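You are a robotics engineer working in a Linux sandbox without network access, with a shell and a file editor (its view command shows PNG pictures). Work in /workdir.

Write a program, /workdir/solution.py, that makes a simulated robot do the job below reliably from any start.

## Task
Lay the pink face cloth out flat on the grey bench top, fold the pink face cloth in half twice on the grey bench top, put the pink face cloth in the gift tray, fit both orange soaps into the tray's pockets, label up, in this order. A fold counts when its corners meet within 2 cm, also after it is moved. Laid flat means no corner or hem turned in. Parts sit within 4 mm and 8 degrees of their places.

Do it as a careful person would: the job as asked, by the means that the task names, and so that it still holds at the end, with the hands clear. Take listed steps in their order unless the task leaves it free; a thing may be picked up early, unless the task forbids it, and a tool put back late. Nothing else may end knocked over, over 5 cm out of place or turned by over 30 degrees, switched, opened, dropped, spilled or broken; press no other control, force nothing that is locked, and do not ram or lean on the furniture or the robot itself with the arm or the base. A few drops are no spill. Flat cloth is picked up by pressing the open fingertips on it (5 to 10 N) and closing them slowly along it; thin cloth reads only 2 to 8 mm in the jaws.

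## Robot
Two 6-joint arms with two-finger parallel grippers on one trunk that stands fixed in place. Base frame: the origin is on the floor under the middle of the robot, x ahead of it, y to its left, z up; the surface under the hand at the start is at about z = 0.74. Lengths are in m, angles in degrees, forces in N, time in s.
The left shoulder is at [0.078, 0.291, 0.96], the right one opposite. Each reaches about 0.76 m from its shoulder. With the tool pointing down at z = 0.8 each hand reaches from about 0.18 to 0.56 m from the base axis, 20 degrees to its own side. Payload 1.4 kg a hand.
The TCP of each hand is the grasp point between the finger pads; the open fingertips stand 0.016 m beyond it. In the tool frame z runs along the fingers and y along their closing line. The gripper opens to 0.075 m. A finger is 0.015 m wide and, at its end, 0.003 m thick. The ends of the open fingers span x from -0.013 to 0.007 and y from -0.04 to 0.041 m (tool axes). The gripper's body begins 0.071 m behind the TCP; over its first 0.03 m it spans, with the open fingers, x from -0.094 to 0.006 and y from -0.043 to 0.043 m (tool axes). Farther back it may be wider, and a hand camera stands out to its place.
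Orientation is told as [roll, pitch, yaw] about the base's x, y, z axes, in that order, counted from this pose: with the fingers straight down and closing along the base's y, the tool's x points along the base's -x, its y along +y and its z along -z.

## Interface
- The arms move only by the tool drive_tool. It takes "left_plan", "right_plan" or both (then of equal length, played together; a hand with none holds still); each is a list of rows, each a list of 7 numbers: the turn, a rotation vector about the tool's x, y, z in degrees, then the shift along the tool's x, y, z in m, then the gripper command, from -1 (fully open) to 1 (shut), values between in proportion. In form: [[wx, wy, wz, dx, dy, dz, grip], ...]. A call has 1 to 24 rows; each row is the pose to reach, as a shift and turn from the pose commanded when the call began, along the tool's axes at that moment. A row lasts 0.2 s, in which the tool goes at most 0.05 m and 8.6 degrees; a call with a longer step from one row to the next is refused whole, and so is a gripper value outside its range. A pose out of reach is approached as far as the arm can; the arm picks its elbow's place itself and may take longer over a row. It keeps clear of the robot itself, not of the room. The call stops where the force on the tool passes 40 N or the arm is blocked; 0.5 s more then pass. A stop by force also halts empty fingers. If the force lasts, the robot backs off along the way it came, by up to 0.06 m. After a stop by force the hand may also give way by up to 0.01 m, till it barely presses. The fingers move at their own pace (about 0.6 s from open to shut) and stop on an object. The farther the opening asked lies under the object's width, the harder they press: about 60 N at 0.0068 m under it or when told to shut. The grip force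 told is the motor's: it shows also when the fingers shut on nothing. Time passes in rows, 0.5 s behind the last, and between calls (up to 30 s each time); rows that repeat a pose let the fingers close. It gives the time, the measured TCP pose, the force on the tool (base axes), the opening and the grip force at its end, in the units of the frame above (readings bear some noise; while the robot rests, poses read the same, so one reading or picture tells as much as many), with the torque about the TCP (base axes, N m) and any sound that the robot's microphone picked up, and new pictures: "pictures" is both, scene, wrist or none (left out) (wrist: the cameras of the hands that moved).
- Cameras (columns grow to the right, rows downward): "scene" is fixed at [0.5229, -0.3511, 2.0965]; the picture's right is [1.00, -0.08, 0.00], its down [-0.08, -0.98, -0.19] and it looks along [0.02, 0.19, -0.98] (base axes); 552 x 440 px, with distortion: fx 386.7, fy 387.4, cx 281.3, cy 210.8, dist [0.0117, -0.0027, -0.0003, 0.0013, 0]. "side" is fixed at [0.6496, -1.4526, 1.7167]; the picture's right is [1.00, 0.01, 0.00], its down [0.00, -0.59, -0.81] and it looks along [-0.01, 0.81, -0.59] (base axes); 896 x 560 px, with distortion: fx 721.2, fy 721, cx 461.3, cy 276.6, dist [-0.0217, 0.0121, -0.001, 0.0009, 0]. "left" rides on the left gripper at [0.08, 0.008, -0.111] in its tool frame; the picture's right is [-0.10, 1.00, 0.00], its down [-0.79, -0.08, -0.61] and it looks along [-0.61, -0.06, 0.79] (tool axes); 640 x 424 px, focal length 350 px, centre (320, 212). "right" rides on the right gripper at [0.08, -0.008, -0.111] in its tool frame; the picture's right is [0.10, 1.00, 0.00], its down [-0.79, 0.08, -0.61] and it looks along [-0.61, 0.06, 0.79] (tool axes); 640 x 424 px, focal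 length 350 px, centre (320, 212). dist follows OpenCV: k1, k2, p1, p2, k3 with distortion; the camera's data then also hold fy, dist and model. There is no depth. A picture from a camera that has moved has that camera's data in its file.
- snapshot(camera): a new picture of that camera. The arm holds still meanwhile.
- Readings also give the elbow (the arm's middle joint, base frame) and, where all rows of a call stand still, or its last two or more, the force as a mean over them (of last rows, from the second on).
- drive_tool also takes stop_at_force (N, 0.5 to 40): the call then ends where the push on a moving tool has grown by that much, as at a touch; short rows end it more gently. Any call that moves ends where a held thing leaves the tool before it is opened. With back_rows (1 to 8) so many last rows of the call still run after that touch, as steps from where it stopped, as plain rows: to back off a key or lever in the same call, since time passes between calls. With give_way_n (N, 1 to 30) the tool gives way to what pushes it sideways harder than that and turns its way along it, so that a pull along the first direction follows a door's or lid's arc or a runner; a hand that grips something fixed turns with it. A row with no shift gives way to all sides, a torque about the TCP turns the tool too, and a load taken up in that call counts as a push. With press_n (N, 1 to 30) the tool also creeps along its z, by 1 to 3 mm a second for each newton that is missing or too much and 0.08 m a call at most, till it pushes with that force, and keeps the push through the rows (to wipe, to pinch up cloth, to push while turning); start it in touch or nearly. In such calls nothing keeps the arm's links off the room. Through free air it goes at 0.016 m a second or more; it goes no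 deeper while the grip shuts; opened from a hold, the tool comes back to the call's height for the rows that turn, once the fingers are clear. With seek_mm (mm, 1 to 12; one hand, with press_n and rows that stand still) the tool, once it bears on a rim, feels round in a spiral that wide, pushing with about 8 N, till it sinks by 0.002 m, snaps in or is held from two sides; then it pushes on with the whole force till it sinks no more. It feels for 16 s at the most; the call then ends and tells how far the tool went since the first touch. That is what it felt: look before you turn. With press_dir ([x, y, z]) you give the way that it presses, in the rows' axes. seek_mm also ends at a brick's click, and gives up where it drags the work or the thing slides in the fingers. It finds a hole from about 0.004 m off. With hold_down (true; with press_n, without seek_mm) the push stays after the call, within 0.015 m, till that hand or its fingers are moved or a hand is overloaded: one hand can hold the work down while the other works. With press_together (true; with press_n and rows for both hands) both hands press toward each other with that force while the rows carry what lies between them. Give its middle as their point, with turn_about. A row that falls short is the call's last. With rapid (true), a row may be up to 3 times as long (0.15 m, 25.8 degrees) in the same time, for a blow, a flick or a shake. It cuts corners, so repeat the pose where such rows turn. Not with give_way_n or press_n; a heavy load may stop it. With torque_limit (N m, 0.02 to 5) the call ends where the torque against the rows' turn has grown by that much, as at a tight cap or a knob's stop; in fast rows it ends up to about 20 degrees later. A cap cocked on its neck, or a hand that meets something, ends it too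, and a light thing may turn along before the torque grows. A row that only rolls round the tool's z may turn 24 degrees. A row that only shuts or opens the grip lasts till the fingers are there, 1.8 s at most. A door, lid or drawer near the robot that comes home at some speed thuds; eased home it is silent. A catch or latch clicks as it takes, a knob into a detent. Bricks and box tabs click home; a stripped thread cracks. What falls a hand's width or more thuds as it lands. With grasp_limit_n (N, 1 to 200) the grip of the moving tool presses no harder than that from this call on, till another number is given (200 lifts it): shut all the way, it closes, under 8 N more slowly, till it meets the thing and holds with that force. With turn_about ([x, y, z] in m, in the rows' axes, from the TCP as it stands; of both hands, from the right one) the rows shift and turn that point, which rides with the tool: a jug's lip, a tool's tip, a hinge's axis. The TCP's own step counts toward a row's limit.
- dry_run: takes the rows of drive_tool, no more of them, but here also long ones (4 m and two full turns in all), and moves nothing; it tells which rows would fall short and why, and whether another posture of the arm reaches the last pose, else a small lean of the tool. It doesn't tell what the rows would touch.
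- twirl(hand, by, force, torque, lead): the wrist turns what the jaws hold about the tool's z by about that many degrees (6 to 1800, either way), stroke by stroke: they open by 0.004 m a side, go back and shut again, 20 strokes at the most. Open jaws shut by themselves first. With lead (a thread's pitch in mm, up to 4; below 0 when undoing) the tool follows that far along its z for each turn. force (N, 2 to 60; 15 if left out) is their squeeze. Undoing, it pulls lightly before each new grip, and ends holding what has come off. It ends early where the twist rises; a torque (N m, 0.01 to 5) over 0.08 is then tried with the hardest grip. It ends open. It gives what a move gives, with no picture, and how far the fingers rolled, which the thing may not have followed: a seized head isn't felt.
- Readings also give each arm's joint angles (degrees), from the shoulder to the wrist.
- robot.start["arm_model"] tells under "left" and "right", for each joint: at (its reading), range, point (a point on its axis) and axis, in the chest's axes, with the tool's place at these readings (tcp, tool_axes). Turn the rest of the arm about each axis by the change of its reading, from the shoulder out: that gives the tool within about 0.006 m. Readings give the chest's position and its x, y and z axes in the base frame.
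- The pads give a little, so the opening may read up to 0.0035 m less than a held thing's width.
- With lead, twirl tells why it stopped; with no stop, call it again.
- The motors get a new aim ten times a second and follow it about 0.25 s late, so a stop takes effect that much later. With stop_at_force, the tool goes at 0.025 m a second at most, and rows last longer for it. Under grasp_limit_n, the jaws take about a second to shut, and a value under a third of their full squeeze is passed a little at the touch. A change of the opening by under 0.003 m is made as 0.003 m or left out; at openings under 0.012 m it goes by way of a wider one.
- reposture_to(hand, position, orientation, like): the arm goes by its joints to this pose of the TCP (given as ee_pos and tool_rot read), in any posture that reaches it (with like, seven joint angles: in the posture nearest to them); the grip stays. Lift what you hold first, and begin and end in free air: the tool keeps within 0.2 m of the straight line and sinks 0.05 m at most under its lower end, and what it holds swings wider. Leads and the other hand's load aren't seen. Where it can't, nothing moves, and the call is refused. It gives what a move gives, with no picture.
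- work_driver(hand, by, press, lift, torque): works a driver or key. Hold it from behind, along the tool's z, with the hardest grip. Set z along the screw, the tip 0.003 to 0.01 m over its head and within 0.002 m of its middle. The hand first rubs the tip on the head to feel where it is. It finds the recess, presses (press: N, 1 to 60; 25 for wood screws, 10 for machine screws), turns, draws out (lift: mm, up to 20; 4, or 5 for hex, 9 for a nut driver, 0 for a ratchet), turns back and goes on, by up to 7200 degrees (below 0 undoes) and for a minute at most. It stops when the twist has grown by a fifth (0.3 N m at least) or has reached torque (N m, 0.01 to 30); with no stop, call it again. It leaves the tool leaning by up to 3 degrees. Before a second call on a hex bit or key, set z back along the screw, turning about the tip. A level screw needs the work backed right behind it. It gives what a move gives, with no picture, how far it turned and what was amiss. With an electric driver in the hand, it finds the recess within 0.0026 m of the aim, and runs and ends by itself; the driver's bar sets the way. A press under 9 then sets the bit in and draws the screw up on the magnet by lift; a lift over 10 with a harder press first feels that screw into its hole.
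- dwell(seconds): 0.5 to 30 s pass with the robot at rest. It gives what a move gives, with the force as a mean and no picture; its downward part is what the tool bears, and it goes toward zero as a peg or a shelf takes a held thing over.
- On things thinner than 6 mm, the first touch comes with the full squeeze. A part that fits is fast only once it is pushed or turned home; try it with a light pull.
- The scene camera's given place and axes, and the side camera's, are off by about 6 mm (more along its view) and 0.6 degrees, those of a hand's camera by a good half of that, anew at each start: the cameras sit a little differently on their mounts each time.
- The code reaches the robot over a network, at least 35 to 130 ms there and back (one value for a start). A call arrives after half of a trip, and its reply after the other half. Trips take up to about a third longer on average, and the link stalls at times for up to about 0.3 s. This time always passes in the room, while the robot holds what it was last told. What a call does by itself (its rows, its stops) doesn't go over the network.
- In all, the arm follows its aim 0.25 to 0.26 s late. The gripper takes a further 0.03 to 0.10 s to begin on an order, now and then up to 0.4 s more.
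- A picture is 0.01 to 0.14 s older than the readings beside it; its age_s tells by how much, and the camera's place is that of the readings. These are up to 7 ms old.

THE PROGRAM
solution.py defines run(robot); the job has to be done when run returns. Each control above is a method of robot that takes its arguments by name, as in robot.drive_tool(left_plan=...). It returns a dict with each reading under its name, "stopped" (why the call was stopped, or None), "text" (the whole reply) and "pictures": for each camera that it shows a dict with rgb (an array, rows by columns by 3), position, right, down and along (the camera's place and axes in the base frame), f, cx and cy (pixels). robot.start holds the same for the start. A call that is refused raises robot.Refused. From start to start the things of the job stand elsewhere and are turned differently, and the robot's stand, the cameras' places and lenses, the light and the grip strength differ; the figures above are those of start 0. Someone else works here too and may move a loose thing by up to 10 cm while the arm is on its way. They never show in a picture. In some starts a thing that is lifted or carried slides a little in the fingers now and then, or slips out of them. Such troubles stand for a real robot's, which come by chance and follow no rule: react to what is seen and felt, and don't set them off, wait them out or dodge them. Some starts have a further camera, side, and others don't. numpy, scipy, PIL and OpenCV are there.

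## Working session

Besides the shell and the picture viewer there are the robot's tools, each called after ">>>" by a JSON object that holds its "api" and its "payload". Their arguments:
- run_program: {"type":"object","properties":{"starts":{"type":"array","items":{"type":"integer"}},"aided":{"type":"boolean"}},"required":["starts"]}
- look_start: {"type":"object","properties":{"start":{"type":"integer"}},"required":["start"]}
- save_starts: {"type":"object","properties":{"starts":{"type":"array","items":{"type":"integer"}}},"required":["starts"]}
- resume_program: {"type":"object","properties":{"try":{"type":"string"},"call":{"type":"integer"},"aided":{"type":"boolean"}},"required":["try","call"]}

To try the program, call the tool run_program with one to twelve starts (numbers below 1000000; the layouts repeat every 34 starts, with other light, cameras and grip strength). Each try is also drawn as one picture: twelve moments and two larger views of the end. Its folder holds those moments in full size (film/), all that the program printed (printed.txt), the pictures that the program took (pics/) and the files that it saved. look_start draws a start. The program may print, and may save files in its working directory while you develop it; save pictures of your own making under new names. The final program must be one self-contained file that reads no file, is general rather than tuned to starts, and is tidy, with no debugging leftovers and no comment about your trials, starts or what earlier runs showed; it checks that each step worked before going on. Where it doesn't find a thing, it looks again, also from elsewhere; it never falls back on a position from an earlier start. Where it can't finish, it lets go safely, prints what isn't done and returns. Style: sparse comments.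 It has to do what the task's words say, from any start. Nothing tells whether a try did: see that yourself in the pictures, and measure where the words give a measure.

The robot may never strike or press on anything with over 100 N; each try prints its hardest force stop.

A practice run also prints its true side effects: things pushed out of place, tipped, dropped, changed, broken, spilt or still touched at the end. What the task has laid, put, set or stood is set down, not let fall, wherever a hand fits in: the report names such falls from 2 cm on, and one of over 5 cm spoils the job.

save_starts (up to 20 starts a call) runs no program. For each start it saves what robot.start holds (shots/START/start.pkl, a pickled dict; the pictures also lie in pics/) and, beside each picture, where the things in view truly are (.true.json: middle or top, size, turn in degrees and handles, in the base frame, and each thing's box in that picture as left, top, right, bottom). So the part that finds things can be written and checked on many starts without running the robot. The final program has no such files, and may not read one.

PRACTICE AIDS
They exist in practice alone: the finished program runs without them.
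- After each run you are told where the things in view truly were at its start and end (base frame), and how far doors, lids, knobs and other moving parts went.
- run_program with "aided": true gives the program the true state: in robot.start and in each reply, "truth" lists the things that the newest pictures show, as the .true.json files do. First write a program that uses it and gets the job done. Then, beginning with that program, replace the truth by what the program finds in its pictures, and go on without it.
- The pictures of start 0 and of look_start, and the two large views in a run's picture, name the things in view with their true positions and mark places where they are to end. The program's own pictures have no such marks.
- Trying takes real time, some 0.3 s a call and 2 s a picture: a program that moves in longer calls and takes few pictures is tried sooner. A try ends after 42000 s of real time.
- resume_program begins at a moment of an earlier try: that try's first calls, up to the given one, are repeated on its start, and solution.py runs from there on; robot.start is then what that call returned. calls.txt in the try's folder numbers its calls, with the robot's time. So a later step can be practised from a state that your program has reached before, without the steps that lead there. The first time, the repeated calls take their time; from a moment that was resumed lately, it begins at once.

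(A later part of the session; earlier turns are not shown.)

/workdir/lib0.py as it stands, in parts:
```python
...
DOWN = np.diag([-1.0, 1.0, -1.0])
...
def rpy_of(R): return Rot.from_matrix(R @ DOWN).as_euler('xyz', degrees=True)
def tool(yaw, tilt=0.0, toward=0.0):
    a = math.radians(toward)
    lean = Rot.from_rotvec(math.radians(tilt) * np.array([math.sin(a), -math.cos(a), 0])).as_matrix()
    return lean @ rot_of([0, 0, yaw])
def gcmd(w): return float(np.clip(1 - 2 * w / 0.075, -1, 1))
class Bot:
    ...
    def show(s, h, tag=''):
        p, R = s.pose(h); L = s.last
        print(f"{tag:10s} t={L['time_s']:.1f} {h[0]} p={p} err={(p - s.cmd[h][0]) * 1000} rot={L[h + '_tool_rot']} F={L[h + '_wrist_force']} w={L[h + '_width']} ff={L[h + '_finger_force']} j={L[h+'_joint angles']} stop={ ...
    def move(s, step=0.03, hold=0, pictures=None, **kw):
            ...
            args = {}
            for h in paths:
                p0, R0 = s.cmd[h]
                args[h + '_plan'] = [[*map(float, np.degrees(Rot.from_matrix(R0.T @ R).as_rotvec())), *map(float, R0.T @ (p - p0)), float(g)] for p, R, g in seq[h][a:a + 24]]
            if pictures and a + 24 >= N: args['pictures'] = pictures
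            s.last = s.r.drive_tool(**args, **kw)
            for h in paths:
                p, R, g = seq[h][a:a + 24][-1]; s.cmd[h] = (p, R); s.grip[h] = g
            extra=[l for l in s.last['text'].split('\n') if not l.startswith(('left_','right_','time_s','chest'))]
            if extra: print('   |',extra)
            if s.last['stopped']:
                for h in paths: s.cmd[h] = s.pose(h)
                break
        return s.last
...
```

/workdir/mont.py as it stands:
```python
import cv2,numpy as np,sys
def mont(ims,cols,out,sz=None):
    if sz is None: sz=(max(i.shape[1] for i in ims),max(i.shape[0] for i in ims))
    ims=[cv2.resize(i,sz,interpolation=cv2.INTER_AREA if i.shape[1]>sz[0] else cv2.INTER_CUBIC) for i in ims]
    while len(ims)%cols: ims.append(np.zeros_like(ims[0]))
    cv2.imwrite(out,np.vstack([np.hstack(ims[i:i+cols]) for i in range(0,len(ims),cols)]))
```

View /workdir/runs/003_start0/film.png

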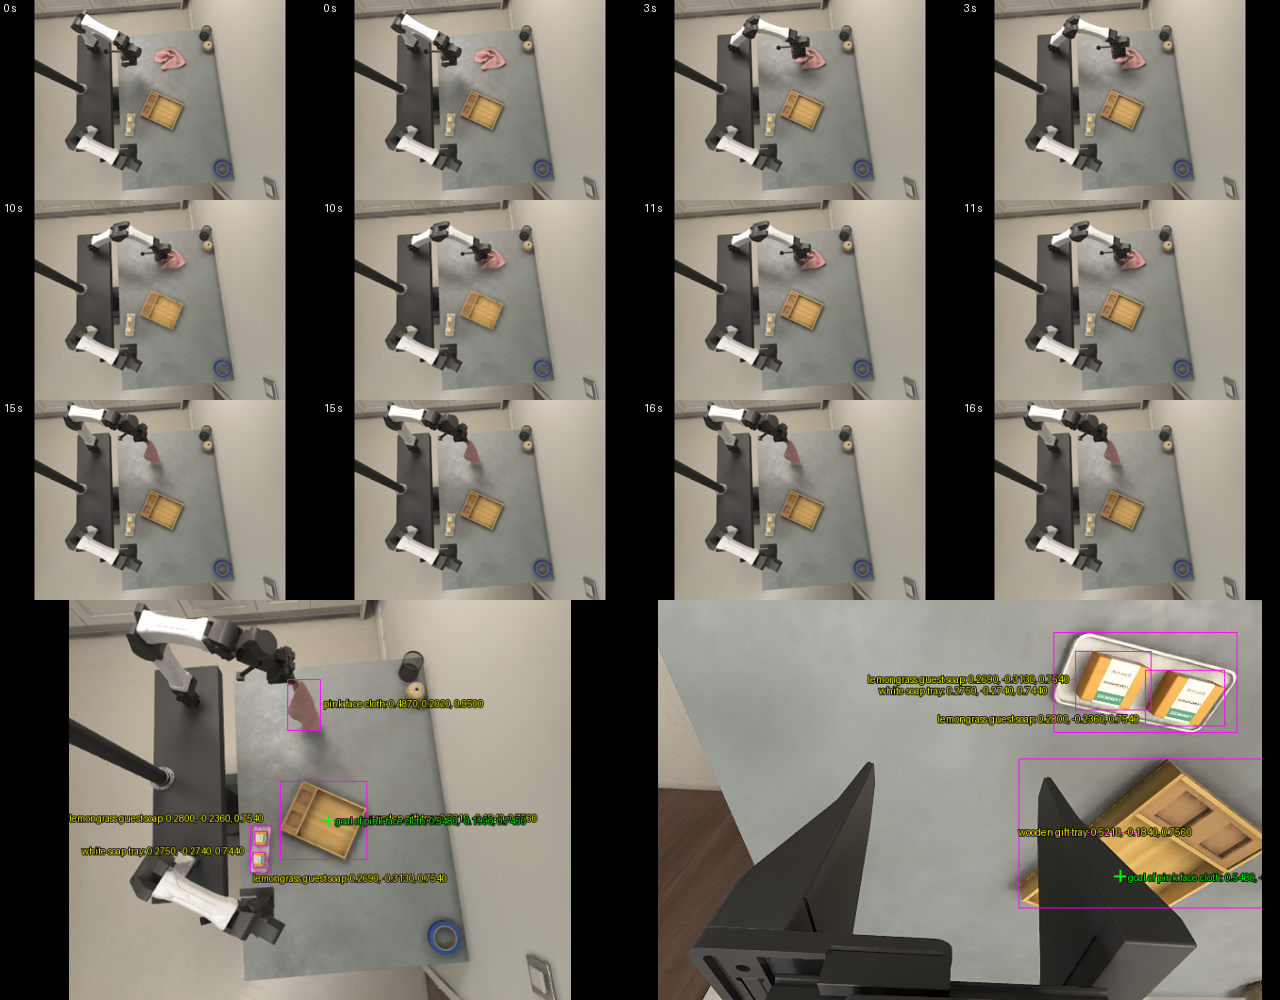

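```bash
cd /workdir; cat > pv.py <<'E'
import sys,glob,cv2
from mont import mont
d=glob.glob('runs/'+sys.argv[1]+'*')[0]; cols=int(sys.argv[2]); w=int(sys.argv[3])
fs=[]
for a in sys.argv[4:]: fs+=sorted(glob.glob(d+'/pics/'+a+'*.png')) or sorted(glob.glob(d+'/'+a+'*.png')) or sorted(glob.glob(d+'/'+a+'*.jpg'))
ims=[]
for f in fs:
    im=cv2.imread(f); cv2.putText(im,f.split('/')[-1][:-4],(5,22),0,0.7,(0,0,255),2); ims.append(im)
mont(ims,cols,'v/m0.png',(w,int(w*ims[0].shape[0]/ims[0].shape[1]))); print(len(ims))
E
python3 pv.py 003 3 600 002_left 004_left 005_left 007_left 008_left 009_side
```

```text
6
```

View /workdir/v/m0.png

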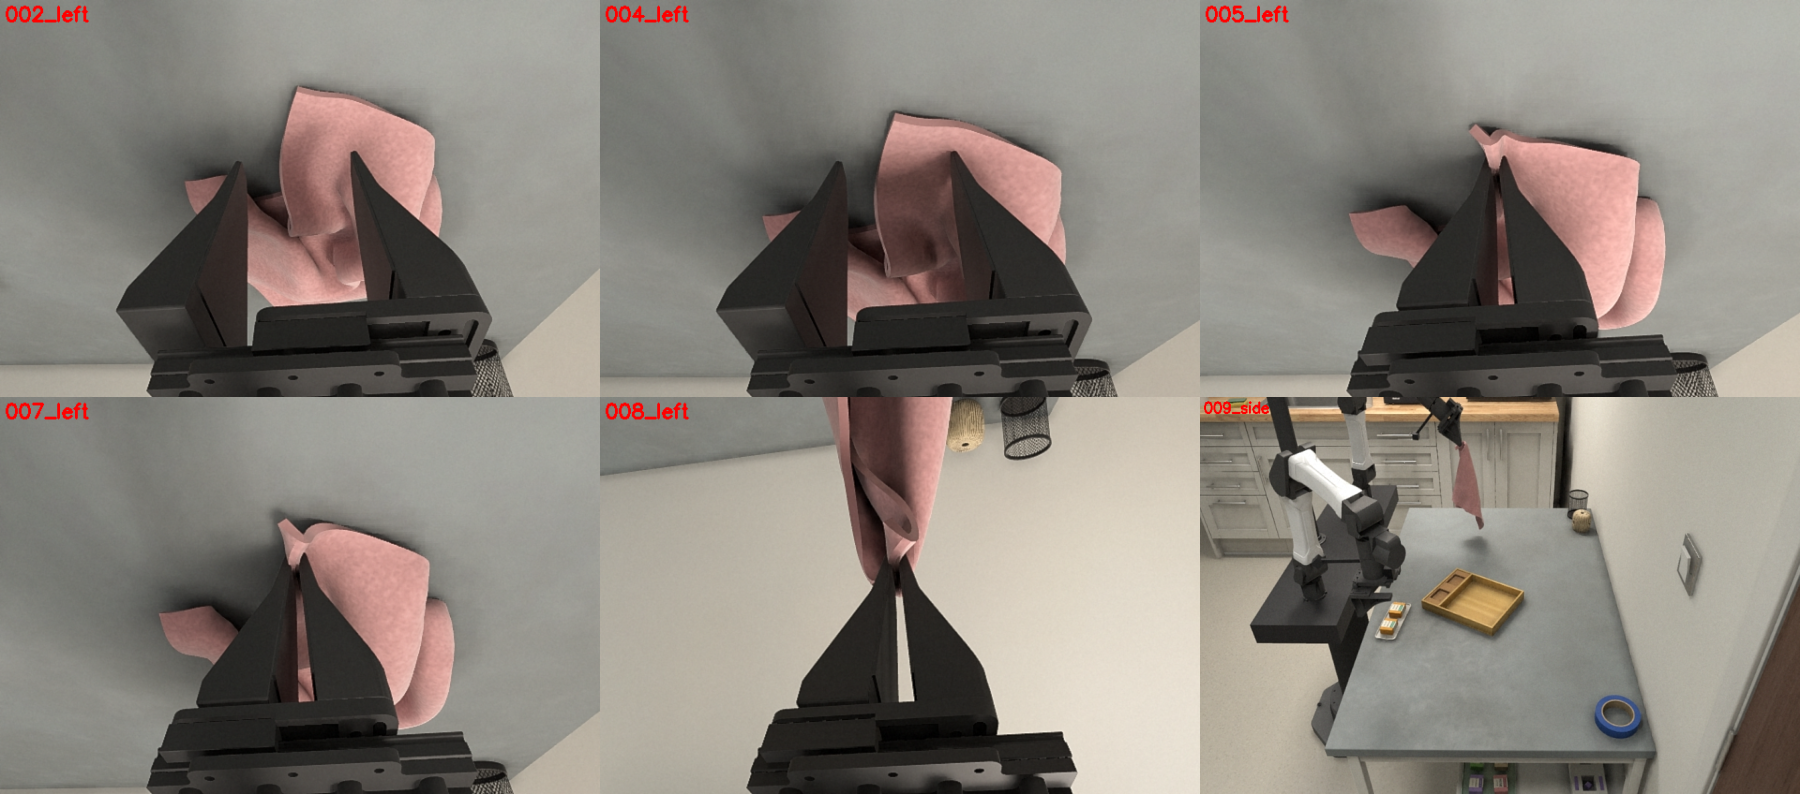

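```bash
cd /workdir; cat > kin.py <<'E'
SIGN = {'left': 1.0, 'right': -1.0}
UPPER, FORE, WRIST, BEND = 0.264, 0.2522, 0.0737, math.radians(13.76)
HAND = np.array([0.044, 0.0, 0.1666])
LIMITS = np.radians([[-148, 173], [-88, 118], [2, 175], [-88, 88], [2, 178], [-118, 118]])
def rx(a): c, s = math.cos(a), math.sin(a); return np.array([[1, 0, 0], [0, c, -s], [0, s, c]])
def ry(a): c, s = math.cos(a), math.sin(a); return np.array([[c, 0, s], [0, 1, 0], [-s, 0, c]])
def rz(a): c, s = math.cos(a), math.sin(a); return np.array([[c, -s, 0], [s, c, 0], [0, 0, 1]])
def base_of(h): return np.array([0.06, 0.3 * SIGN[h], 0.96])
def fk(h, q):
    s = SIGN[h]; A = rz(-s * q[0]); r, l = A[:, 0], A[:, 1]; up = np.array([0, 0, 1.0])
    d = lambda a: r * math.sin(a) + up * math.cos(a)
    sh = base_of(h) + 0.02 * r; el = sh + UPPER * d(q[1]); wp = el + FORE * d(q[1] + q[2] - BEND)
    t = q[1] + q[2] + q[3]; W = wp + WRIST * d(t)
    B = A @ ry(t - math.pi); C = B @ rx(s * (q[4] - math.pi / 2)); R = C @ rz(s * q[5]) @ DOWN
    p = W + R @ HAND
    ax = np.array([-s * up, l, l, l, s * B[:, 0], s * C[:, 2]]); pts = np.array([base_of(h), sh, el, wp, W, W])
    return p, R, np.vstack([np.cross(ax, p - pts).T, ax.T]), pts
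def ik(h, p, R):
    s = SIGN[h]; W = p - R @ HAND - base_of(h); psi = math.atan2(W[1], W[0])
    M = rz(-psi) @ R @ DOWN
    a, b, c = math.atan2(M[0, 2], M[2, 2]), math.asin(-np.clip(M[1, 2], -1, 1)), math.atan2(M[1, 0], M[1, 1])
    t = a + math.pi
    x, z = math.hypot(W[0], W[1]) - 0.02 - WRIST * math.sin(t), W[2] - WRIST * math.cos(t)
    k = (x * x + z * z - UPPER ** 2 - FORE ** 2) / (2 * UPPER * FORE)
    if abs(k) > 1: return None
    e = math.acos(k); q1 = math.atan2(x, z) - math.atan2(FORE * math.sin(e), UPPER + FORE * k)
    return np.array([-s * psi, q1, e + BEND, t - q1 - e - BEND, s * b + math.pi / 2, s * c])
def joints(reading, h): return np.radians(np.delete(reading[h + '_joint angles'], 2))
E
python3 - <<'E'
exec(open('lib0.py').read()); exec(open('kin.py').read())
for i in [0,1,4,18]:
    s=pickle.load(open(f'shots/{i}/start.pkl','rb'))
    for h in SIGN:
        p,R,J,_=fk(h,joints(s,h)); print(p-s[h+'_ee_pos'],rpy_of(R)-s[h+'_tool_rot'],np.degrees(ik(h,p,R)-joints(s,h)), s[h+'_tool_rot'])
E
cat > e2.py <<'E'
def run(robot):
    t0=time.time(); b=Bot(robot); log=[]
    def rec(h,tag):
        log.append(dict(h=h,tag=tag,cmd=b.cmd[h],**{k:v for k,v in b.last.items() if k not in('pictures',)})); b.show(h,tag)
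    print(robot.dry_run(left_plan=[[0,0,0,0,0,0.01,-1],[0,0,0,-0.6,0,0.01,-1]]))
    rec('left','start'); rec('right','start')
    for (x,y,yaw,tilt) in [(0.33,0.25,0,0),(0.42,0.1,40,0)]:
        R=tool(yaw,tilt,0)
        b.move(left=[([x,y,0.80],R,gcmd(0.04))],hold=3); rec('left','above')
        for z in [0.78,0.77,0.76,0.75,0.74,0.73,0.72,0.71,0.73,0.75,0.77,0.79]:
            b.move(left=[([x,y,z],R,None)],hold=3); rec('left','z%.2f'%z)
    p=np.array([0.42,0.1,0.81])
    for ax in range(3):
        for d in [4,4,4,4,-4,-4,-4,-4,-4,-4]:
            p[ax]+=d/1000; b.move(left=[(p.copy(),R,None)],hold=2); rec('left','s%d'%ax)
    b.move(left=[([0.42,0.1,0.72],R,None)],stop_at_force=4); rec('left','stopf'); print(b.last['text'])
    b.move(left=[(b.cmd['left'][0]+[0,0,0.06],R,None)],hold=3); rec('left','up')
    b.last=robot.reposture_to(hand='left',position=[0.4,0.15,0.85],orientation=[0,0,0]); b.cmd['left']=(np.array([0.4,0.15,0.85]),tool(0)); rec('left','repost'); print(b.last['text'])
    b.move(left=[([0.4,0.15,0.82],None,None)],hold=3); rec('left','after')
    pickle.dump(log,open('log.pkl','wb')); print(time.time()-t0)
E
cat lib0.py kin.py e2.py > solution.py; sed -i "s/'time_s','chest'))/'time_s','chest','left joints','right joints'))/" solution.py lib0.py
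```

```text
[-0.0001 -0.0002 -0.0001] [-0.0821  0.0658 -0.1011] [ 0.  0. -0.  0.  0.  0.] [-0.5, -0.1, -0.3]
[-0.0005  0.0002 -0.0001] [ 0.0456  0.0704 -0.0003] [-0.  0.  0. -0.  0. -0.] [-0.5, 0.7, -0.4]
[-0.0002 -0.      0.    ] [ 0.0419 -0.0059  0.0019] [-0. -0.  0. -0.  0. -0.] [0.0, -0.7, -0.4]
[0.     0.0002 0.0002] [-0.0507 -0.0734 -0.0031] [ 0. -0. -0.  0.  0.  0.] [-0.6, 0.4, -0.3]
[ 0.0001 -0.     -0.0001] [ 0.0496  0.0295 -0.004 ] [ 0. -0.  0.  0.  0.  0.] [-0.9, 0.1, -0.6]
[-0.0001  0.0001 -0.0001] [-0.0321 -0.0678  0.002 ] [ 0. -0.  0.  0.  0.  0.] [0.7, 0.3, 0.5]
[-0.0001  0.     -0.0001] [ 0.0108  0.0352 -0.0999] [ 0.  0.  0. -0.  0. -0.] [-0.2, -0.1, -0.7]
[-0.0004  0.0002  0.0002] [0.0318 0.0615 0.0008] [ 0. -0.  0.  0.  0.  0.] [-0.4, 0.9, -0.5]
```

>>> {"api": "run_program", "payload": {"starts": [0,7,26]}}

```text
start 0: the program ran to its end; ended at 81 s after 61 calls; force stops 0; side effects: none; picture: runs/004_start0/film.png
truly, at the start (base frame, m): pink face cloth middle [0.621, 0.231, 0.757], its own corners [[0.614, 0.257, 0.742], [0.493, 0.218, 0.745], [0.547, 0.137, 0.75], [0.703, 0.164, 0.743]], 41% lying open; grey bench top top [0.595, -0.13, 0.74], turned -90.0 degrees; gift tray top [0.548, -0.199, 0.745], turned 151.0 degrees; wooden gift tray middle [0.521, -0.184, 0.756], turned 151.0 degrees; lemongrass guest soap middle [0.28, -0.236, 0.754], turned -98.0 degrees; lemongrass guest soap middle [0.269, -0.313, 0.754], turned -98.0 degrees; white soap tray middle [0.275, -0.274, 0.744], turned -98.0 degrees
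truly, at the end (base frame, m): pink face cloth middle [0.621, 0.231, 0.757], its own corners [[0.614, 0.257, 0.742], [0.493, 0.218, 0.745], [0.547, 0.137, 0.75], [0.703, 0.164, 0.743]], 41% lying open; grey bench top top [0.595, -0.13, 0.74], turned -90.0 degrees; gift tray top [0.548, -0.199, 0.745], turned 151.0 degrees; wooden gift tray middle [0.521, -0.184, 0.756], turned 151.0 degrees; lemongrass guest soap middle [0.28, -0.236, 0.754], turned -98.0 degrees; lemongrass guest soap middle [0.269, -0.313, 0.754], turned -98.0 degrees; white soap tray middle [0.275, -0.274, 0.744], turned -98.0 degrees
 the row's line, as far along as the tool got"]
stopf      t=77.0 l p=[0.4228 0.0947 0.7549] err=[0. 0. 0.] rot=[-1.0, 0.1, 40.1] F=[-0.4, -0.5, 0.8] w=0.04 ff=0.2 j=[23.8, 49.0, 0.0, 87.9, 42.2, 89.5, 64.0] stop=stopped in row 3 (left hand): the force on the tool changed by as much as was asked; the commanded pose now lies on the row's line, as far along as the tool got
time_s: 77.0
left_ee_pos: [0.4228, 0.0947, 0.7549]
left_tool_rot: [-1.0, 0.1, 40.1]
left_wrist_force: [-0.4, -0.5, 0.8]
left_torque: [-0.04, -0.06, 0.01]
left_width: 0.04
left_finger_force: 0.2
left_joint angles: [23.8, 49.0, 0.0, 87.9, 42.2, 89.5, 64.0]
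left_elbow: [0.261, 0.211, 1.1331]
right_ee_pos: [0.2625, -0.4642, 0.9606]
right_tool_rot: [-0.5, 0.7, -0.4]
right_wrist_force: [-0.2, 0.4, 1.1]
right_torque: [0.02, -0.01, 0.03]
right_width: 0.075
right_finger_force: 0.1
right_joint angles: [-33.3, 5.7, 0.0, 103.1, 71.5, 90.8, -32.9]
right_elbow: [0.0991, -0.3249, 1.223]
left joints allow a turn about the tool's z of: [190.0, -50.0]
chest position: [-0.0001, 0.0, 0.96]
chest axes: [[1.0, 0.0, 0.0], [0.0, 1.0, 0.0], [0.0, 0.0, 1.0]]
stopped in row 3 (left hand): the force on the tool changed by as much as was asked; the commanded pose now lies on the row's line, as far along as the tool got
up         t=78.6 l p=[0.4212 0.0957 0.8072] err=[-1.6  1.  -7.7] rot=[0.6, 0.5, 40.0] F=[0.8, 0.5, -2.1] w=0.04 ff=0.1 j=[24.0, 44.3, 0.0, 83.2, 53.2, 89.8, 63.9] stop=None
repost     t=79.7 l p=[0.4062 0.1418 0.8456] err=[ 6.2 -8.2 -4.4] rot=[-0.5, -0.7, 5.1] F=[7.6, -2.7, -0.5] w=0.04 ff=0.0 j=[21.5, 36.9, 0.0, 86.5, 55.8, 89.8, 26.6] stop=None
time_s: 79.7
left_ee_pos: [0.4062, 0.1418, 0.8456]
left_tool_rot: [-0.5, -0.7, 5.1]
left_wrist_force: [7.6, -2.7, -0.5]
left_torque: [-0.1, -0.08, 0.05]
left_width: 0.04
left_finger_force: 0.0
left_joint angles: [21.5, 36.9, 0.0, 86.5, 55.8, 89.8, 26.6]
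left_elbow: [0.226, 0.2349, 1.1709]
right_ee_pos: [0.2625, -0.4642, 0.9606]
right_tool_rot: [-0.5, 0.7, -0.4]
right_wrist_force: [0.7, 0.1, 0.5]
right_torque: [0.03, 0.01, -0.03]
right_width: 0.075
right_finger_force: 0.1
right_joint angles: [-33.3, 5.7, 0.0, 103.1, 71.5, 90.8, -32.9]
right_elbow: [0.0991, -0.3249, 1.223]
chest position: [-0.0001, 0.0, 0.96]
chest axes: [[1.0, 0.0, 0.0], [0.0, 1.0, 0.0], [0.0, 0.0, 1.0]]
after      t=81.0 l p=[0.4026 0.1458 0.8311] err=[ 2.6 -4.2 11.1] rot=[-0.6, -1.1, 0.4] F=[0.3, 0.4, 3.5] w=0.04 ff=0.1 j=[21.7, 36.9, 0.0, 89.9, 51.9, 89.8, 22.0] stop=None
187.59727263450623

start 7: the program ran to its end; ended at 81 s after 61 calls; force stops 0; side effects: none; picture: runs/004_start7/film.png
truly, at the start (base frame, m): pink face cloth middle [0.592, 0.236, 0.757], its own corners [[0.582, 0.262, 0.743], [0.467, 0.206, 0.746], [0.527, 0.141, 0.753], [0.682, 0.186, 0.743]], 40% lying open; grey bench top top [0.545, -0.13, 0.74], turned -90.0 degrees; gift tray top [0.512, -0.282, 0.745], turned -116.0 degrees; wooden gift tray middle [0.499, -0.31, 0.756], turned -116.0 degrees; lemongrass guest soap middle [0.248, -0.222, 0.754], turned -95.0 degrees; lemongrass guest soap middle [0.241, -0.3, 0.754], turned -95.0 degrees; white soap tray middle [0.244, -0.261, 0.744], turned -95.0 degrees
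truly, at the end (base frame, m): pink face cloth middle [0.592, 0.236, 0.757], its own corners [[0.582, 0.262, 0.743], [0.467, 0.206, 0.746], [0.527, 0.141, 0.753], [0.682, 0.186, 0.743]], 40% lying open; grey bench top top [0.545, -0.13, 0.74], turned -90.0 degrees; gift tray top [0.512, -0.282, 0.745], turned -116.0 degrees; wooden gift tray middle [0.499, -0.31, 0.756], turned -116.0 degrees; lemongrass guest soap middle [0.248, -0.222, 0.754], turned -95.0 degrees; lemongrass guest soap middle [0.241, -0.3, 0.754], turned -95.0 degrees; white soap tray middle [0.244, -0.261, 0.744], turned -95.0 degrees
e row's line, as far along as the tool got"]
stopf      t=76.7 l p=[0.4213 0.0901 0.7582] err=[0. 0. 0.] rot=[-1.4, 0.0, 39.9] F=[0.1, 0.5, 1.7] w=0.04 ff=0.1 j=[24.5, 48.5, 0.0, 88.1, 42.2, 89.4, 64.4] stop=stopped in row 3 (left hand): the force on the tool changed by as much as was asked; the commanded pose now lies on the row's line, as far along as the tool got
time_s: 76.7
left_ee_pos: [0.4213, 0.0901, 0.7582]
left_tool_rot: [-1.4, 0.0, 39.9]
left_wrist_force: [0.1, 0.5, 1.7]
left_torque: [-0.05, -0.01, 0.01]
left_width: 0.04
left_finger_force: 0.1
left_joint angles: [24.5, 48.5, 0.0, 88.1, 42.2, 89.4, 64.4]
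left_elbow: [0.2579, 0.2101, 1.135]
right_ee_pos: [0.2485, -0.4822, 1.021]
right_tool_rot: [-0.2, 0.2, -0.5]
right_wrist_force: [0.0, 0.6, 0.4]
right_torque: [-0.01, -0.01, -0.02]
right_width: 0.0749
right_finger_force: 0.2
right_joint angles: [-38.0, 5.8, 0.0, 89.2, 85.1, 90.3, -37.5]
right_elbow: [0.097, -0.329, 1.2232]
left joints allow a turn about the tool's z of: [190.0, -50.0]
chest position: [-0.0001, 0.0, 0.96]
chest axes: [[1.0, 0.0, 0.0], [0.0, 1.0, 0.0], [0.0, 0.0, 1.0]]
stopped in row 3 (left hand): the force on the tool changed by as much as was asked; the commanded pose now lies on the row's line, as far along as the tool got
up         t=78.3 l p=[0.4172 0.0913 0.8079] err=[ -4.1   1.2 -10.3] rot=[1.0, 1.1, 39.8] F=[-0.4, -0.3, -2.3] w=0.04 ff=0.2 j=[24.6, 44.5, 0.0, 82.8, 54.0, 89.4, 64.4] stop=None
repost     t=79.3 l p=[0.4053 0.1411 0.8455] err=[ 5.3 -8.9 -4.5] rot=[-0.6, -0.2, 5.2] F=[8.7, -3.7, -0.9] w=0.04 ff=0.0 j=[21.5, 37.1, 0.0, 86.2, 56.2, 89.6, 26.7] stop=None
time_s: 79.3
left_ee_pos: [0.4053, 0.1411, 0.8455]
left_tool_rot: [-0.6, -0.2, 5.2]
left_wrist_force: [8.7, -3.7, -0.9]
left_torque: [-0.1, -0.01, 0.06]
left_width: 0.04
left_finger_force: 0.0
left_joint angles: [21.5, 37.1, 0.0, 86.2, 56.2, 89.6, 26.7]
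left_elbow: [0.2271, 0.234, 1.1709]
right_ee_pos: [0.2485, -0.4822, 1.021]
right_tool_rot: [-0.2, 0.2, -0.5]
right_wrist_force: [-0.8, -0.2, 0.1]
right_torque: [0.01, -0.05, -0.01]
right_width: 0.0749
right_finger_force: 0.0
right_joint angles: [-38.0, 5.8, 0.0, 89.2, 85.1, 90.3, -37.5]
right_elbow: [0.097, -0.329, 1.2232]
chest position: [-0.0001, 0.0, 0.96]
chest axes: [[1.0, 0.0, 0.0], [0.0, 1.0, 0.0], [0.0, 0.0, 1.0]]
after      t=80.7 l p=[0.4029 0.1458 0.8287] err=[ 2.9 -4.2  8.7] rot=[-0.8, -0.9, 0.6] F=[0.3, -0.4, 2.1] w=0.04 ff=0.0 j=[21.5, 37.3, 0.0, 89.8, 51.7, 89.6, 22.1] stop=None
191.48846316337585

start 26: the program ran to its end; ended at 84 s after 61 calls; force stops 0; side effects: none; picture: runs/004_start26/film.png
truly, at the start (base frame, m): pink face cloth middle [0.571, 0.231, 0.758], its own corners [[0.551, 0.254, 0.743], [0.446, 0.227, 0.745], [0.48, 0.222, 0.762], [0.642, 0.149, 0.743]], 35% lying open; grey bench top top [0.545, -0.18, 0.74], turned -90.0 degrees; gift tray top [0.415, -0.39, 0.745], turned 76.0 degrees; wooden gift tray middle [0.422, -0.36, 0.756], turned 76.0 degrees; lemongrass guest soap middle [0.237, -0.279, 0.754], turned -95.0 degrees; lemongrass guest soap middle [0.231, -0.356, 0.754], turned -95.0 degrees; white soap tray middle [0.234, -0.317, 0.744], turned -95.0 degrees
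truly, at the end (base frame, m): pink face cloth middle [0.571, 0.231, 0.758], its own corners [[0.551, 0.254, 0.743], [0.446, 0.227, 0.745], [0.48, 0.222, 0.762], [0.642, 0.149, 0.743]], 35% lying open; grey bench top top [0.545, -0.18, 0.74], turned -90.0 degrees; gift tray top [0.415, -0.39, 0.745], turned 76.0 degrees; wooden gift tray middle [0.422, -0.36, 0.756], turned 76.0 degrees; lemongrass guest soap middle [0.237, -0.279, 0.754], turned -95.0 degrees; lemongrass guest soap middle [0.231, -0.356, 0.754], turned -95.0 degrees; white soap tray middle [0.234, -0.317, 0.744], turned -95.0 degrees
ow's line, as far along as the tool got"]
stopf      t=80.0 l p=[0.4217 0.091  0.7575] err=[0. 0. 0.] rot=[-1.3, 0.1, 40.1] F=[-0.3, 0.7, 1.5] w=0.04 ff=0.3 j=[24.3, 48.7, 0.0, 87.9, 42.3, 89.3, 64.4] stop=stopped in row 3 (left hand): the force on the tool changed by as much as was asked; the commanded pose now lies on the row's line, as far along as the tool got
time_s: 80.0
left_ee_pos: [0.4217, 0.091, 0.7575]
left_tool_rot: [-1.3, 0.1, 40.1]
left_wrist_force: [-0.3, 0.7, 1.5]
left_torque: [-0.04, -0.01, 0.01]
left_width: 0.04
left_finger_force: 0.3
left_joint angles: [24.3, 48.7, 0.0, 87.9, 42.3, 89.3, 64.4]
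left_elbow: [0.2588, 0.2099, 1.134]
right_ee_pos: [0.3123, -0.2407, 0.9625]
right_tool_rot: [0.5, -0.2, 0.4]
right_wrist_force: [-0.5, -0.2, 0.2]
right_torque: [-0.05, 0.0, -0.02]
right_width: 0.0751
right_finger_force: 0.0
right_joint angles: [11.1, 6.4, 0.0, 101.8, 71.5, 89.5, 10.7]
right_elbow: [0.1091, -0.29, 1.2219]
left joints allow a turn about the tool's z of: [190.0, -50.0]
chest position: [-0.0001, 0.0001, 0.96]
chest axes: [[1.0, 0.0, 0.0], [0.0, 1.0, 0.0], [0.0, 0.0, 1.0]]
stopped in row 3 (left hand): the force on the tool changed by as much as was asked; the commanded pose now lies on the row's line, as far along as the tool got
up         t=81.6 l p=[0.4186 0.0922 0.807 ] err=[ -3.1   1.2 -10.5] rot=[0.8, 1.0, 40.0] F=[-1.8, 1.2, -2.4] w=0.04 ff=0.1 j=[24.3, 44.6, 0.0, 82.9, 53.6, 89.4, 64.4] stop=None
repost     t=82.7 l p=[0.4064 0.1403 0.8472] err=[ 6.4 -9.7 -2.8] rot=[-0.8, -0.5, 5.2] F=[6.9, -2.6, -0.4] w=0.04 ff=0.1 j=[21.5, 36.9, 0.0, 86.1, 56.1, 89.5, 26.7] stop=None
time_s: 82.7
left_ee_pos: [0.4064, 0.1403, 0.8472]
left_tool_rot: [-0.8, -0.5, 5.2]
left_wrist_force: [6.9, -2.6, -0.4]
left_torque: [-0.11, -0.03, 0.09]
left_width: 0.04
left_finger_force: 0.1
left_joint angles: [21.5, 36.9, 0.0, 86.1, 56.1, 89.5, 26.7]
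left_elbow: [0.2259, 0.2338, 1.171]
right_ee_pos: [0.3123, -0.2407, 0.9625]
right_tool_rot: [0.5, -0.2, 0.4]
right_wrist_force: [-0.5, -0.4, 0.2]
right_torque: [0.03, -0.03, 0.01]
right_width: 0.0751
right_finger_force: 0.0
right_joint angles: [11.1, 6.4, 0.0, 101.8, 71.5, 89.5, 10.7]
right_elbow: [0.1091, -0.29, 1.2219]
chest position: [-0.0001, 0.0001, 0.96]
chest axes: [[1.0, 0.0, 0.0], [0.0, 1.0, 0.0], [0.0, 0.0, 1.0]]
after      t=84.2 l p=[0.4035 0.1449 0.8293] err=[ 3.5 -5.1  9.3] rot=[-0.8, -0.8, 0.4] F=[0.1, 0.5, 2.2] w=0.04 ff=0.2 j=[21.6, 37.5, 0.0, 89.4, 52.0, 89.5, 22.0] stop=None
193.26749444007874
```

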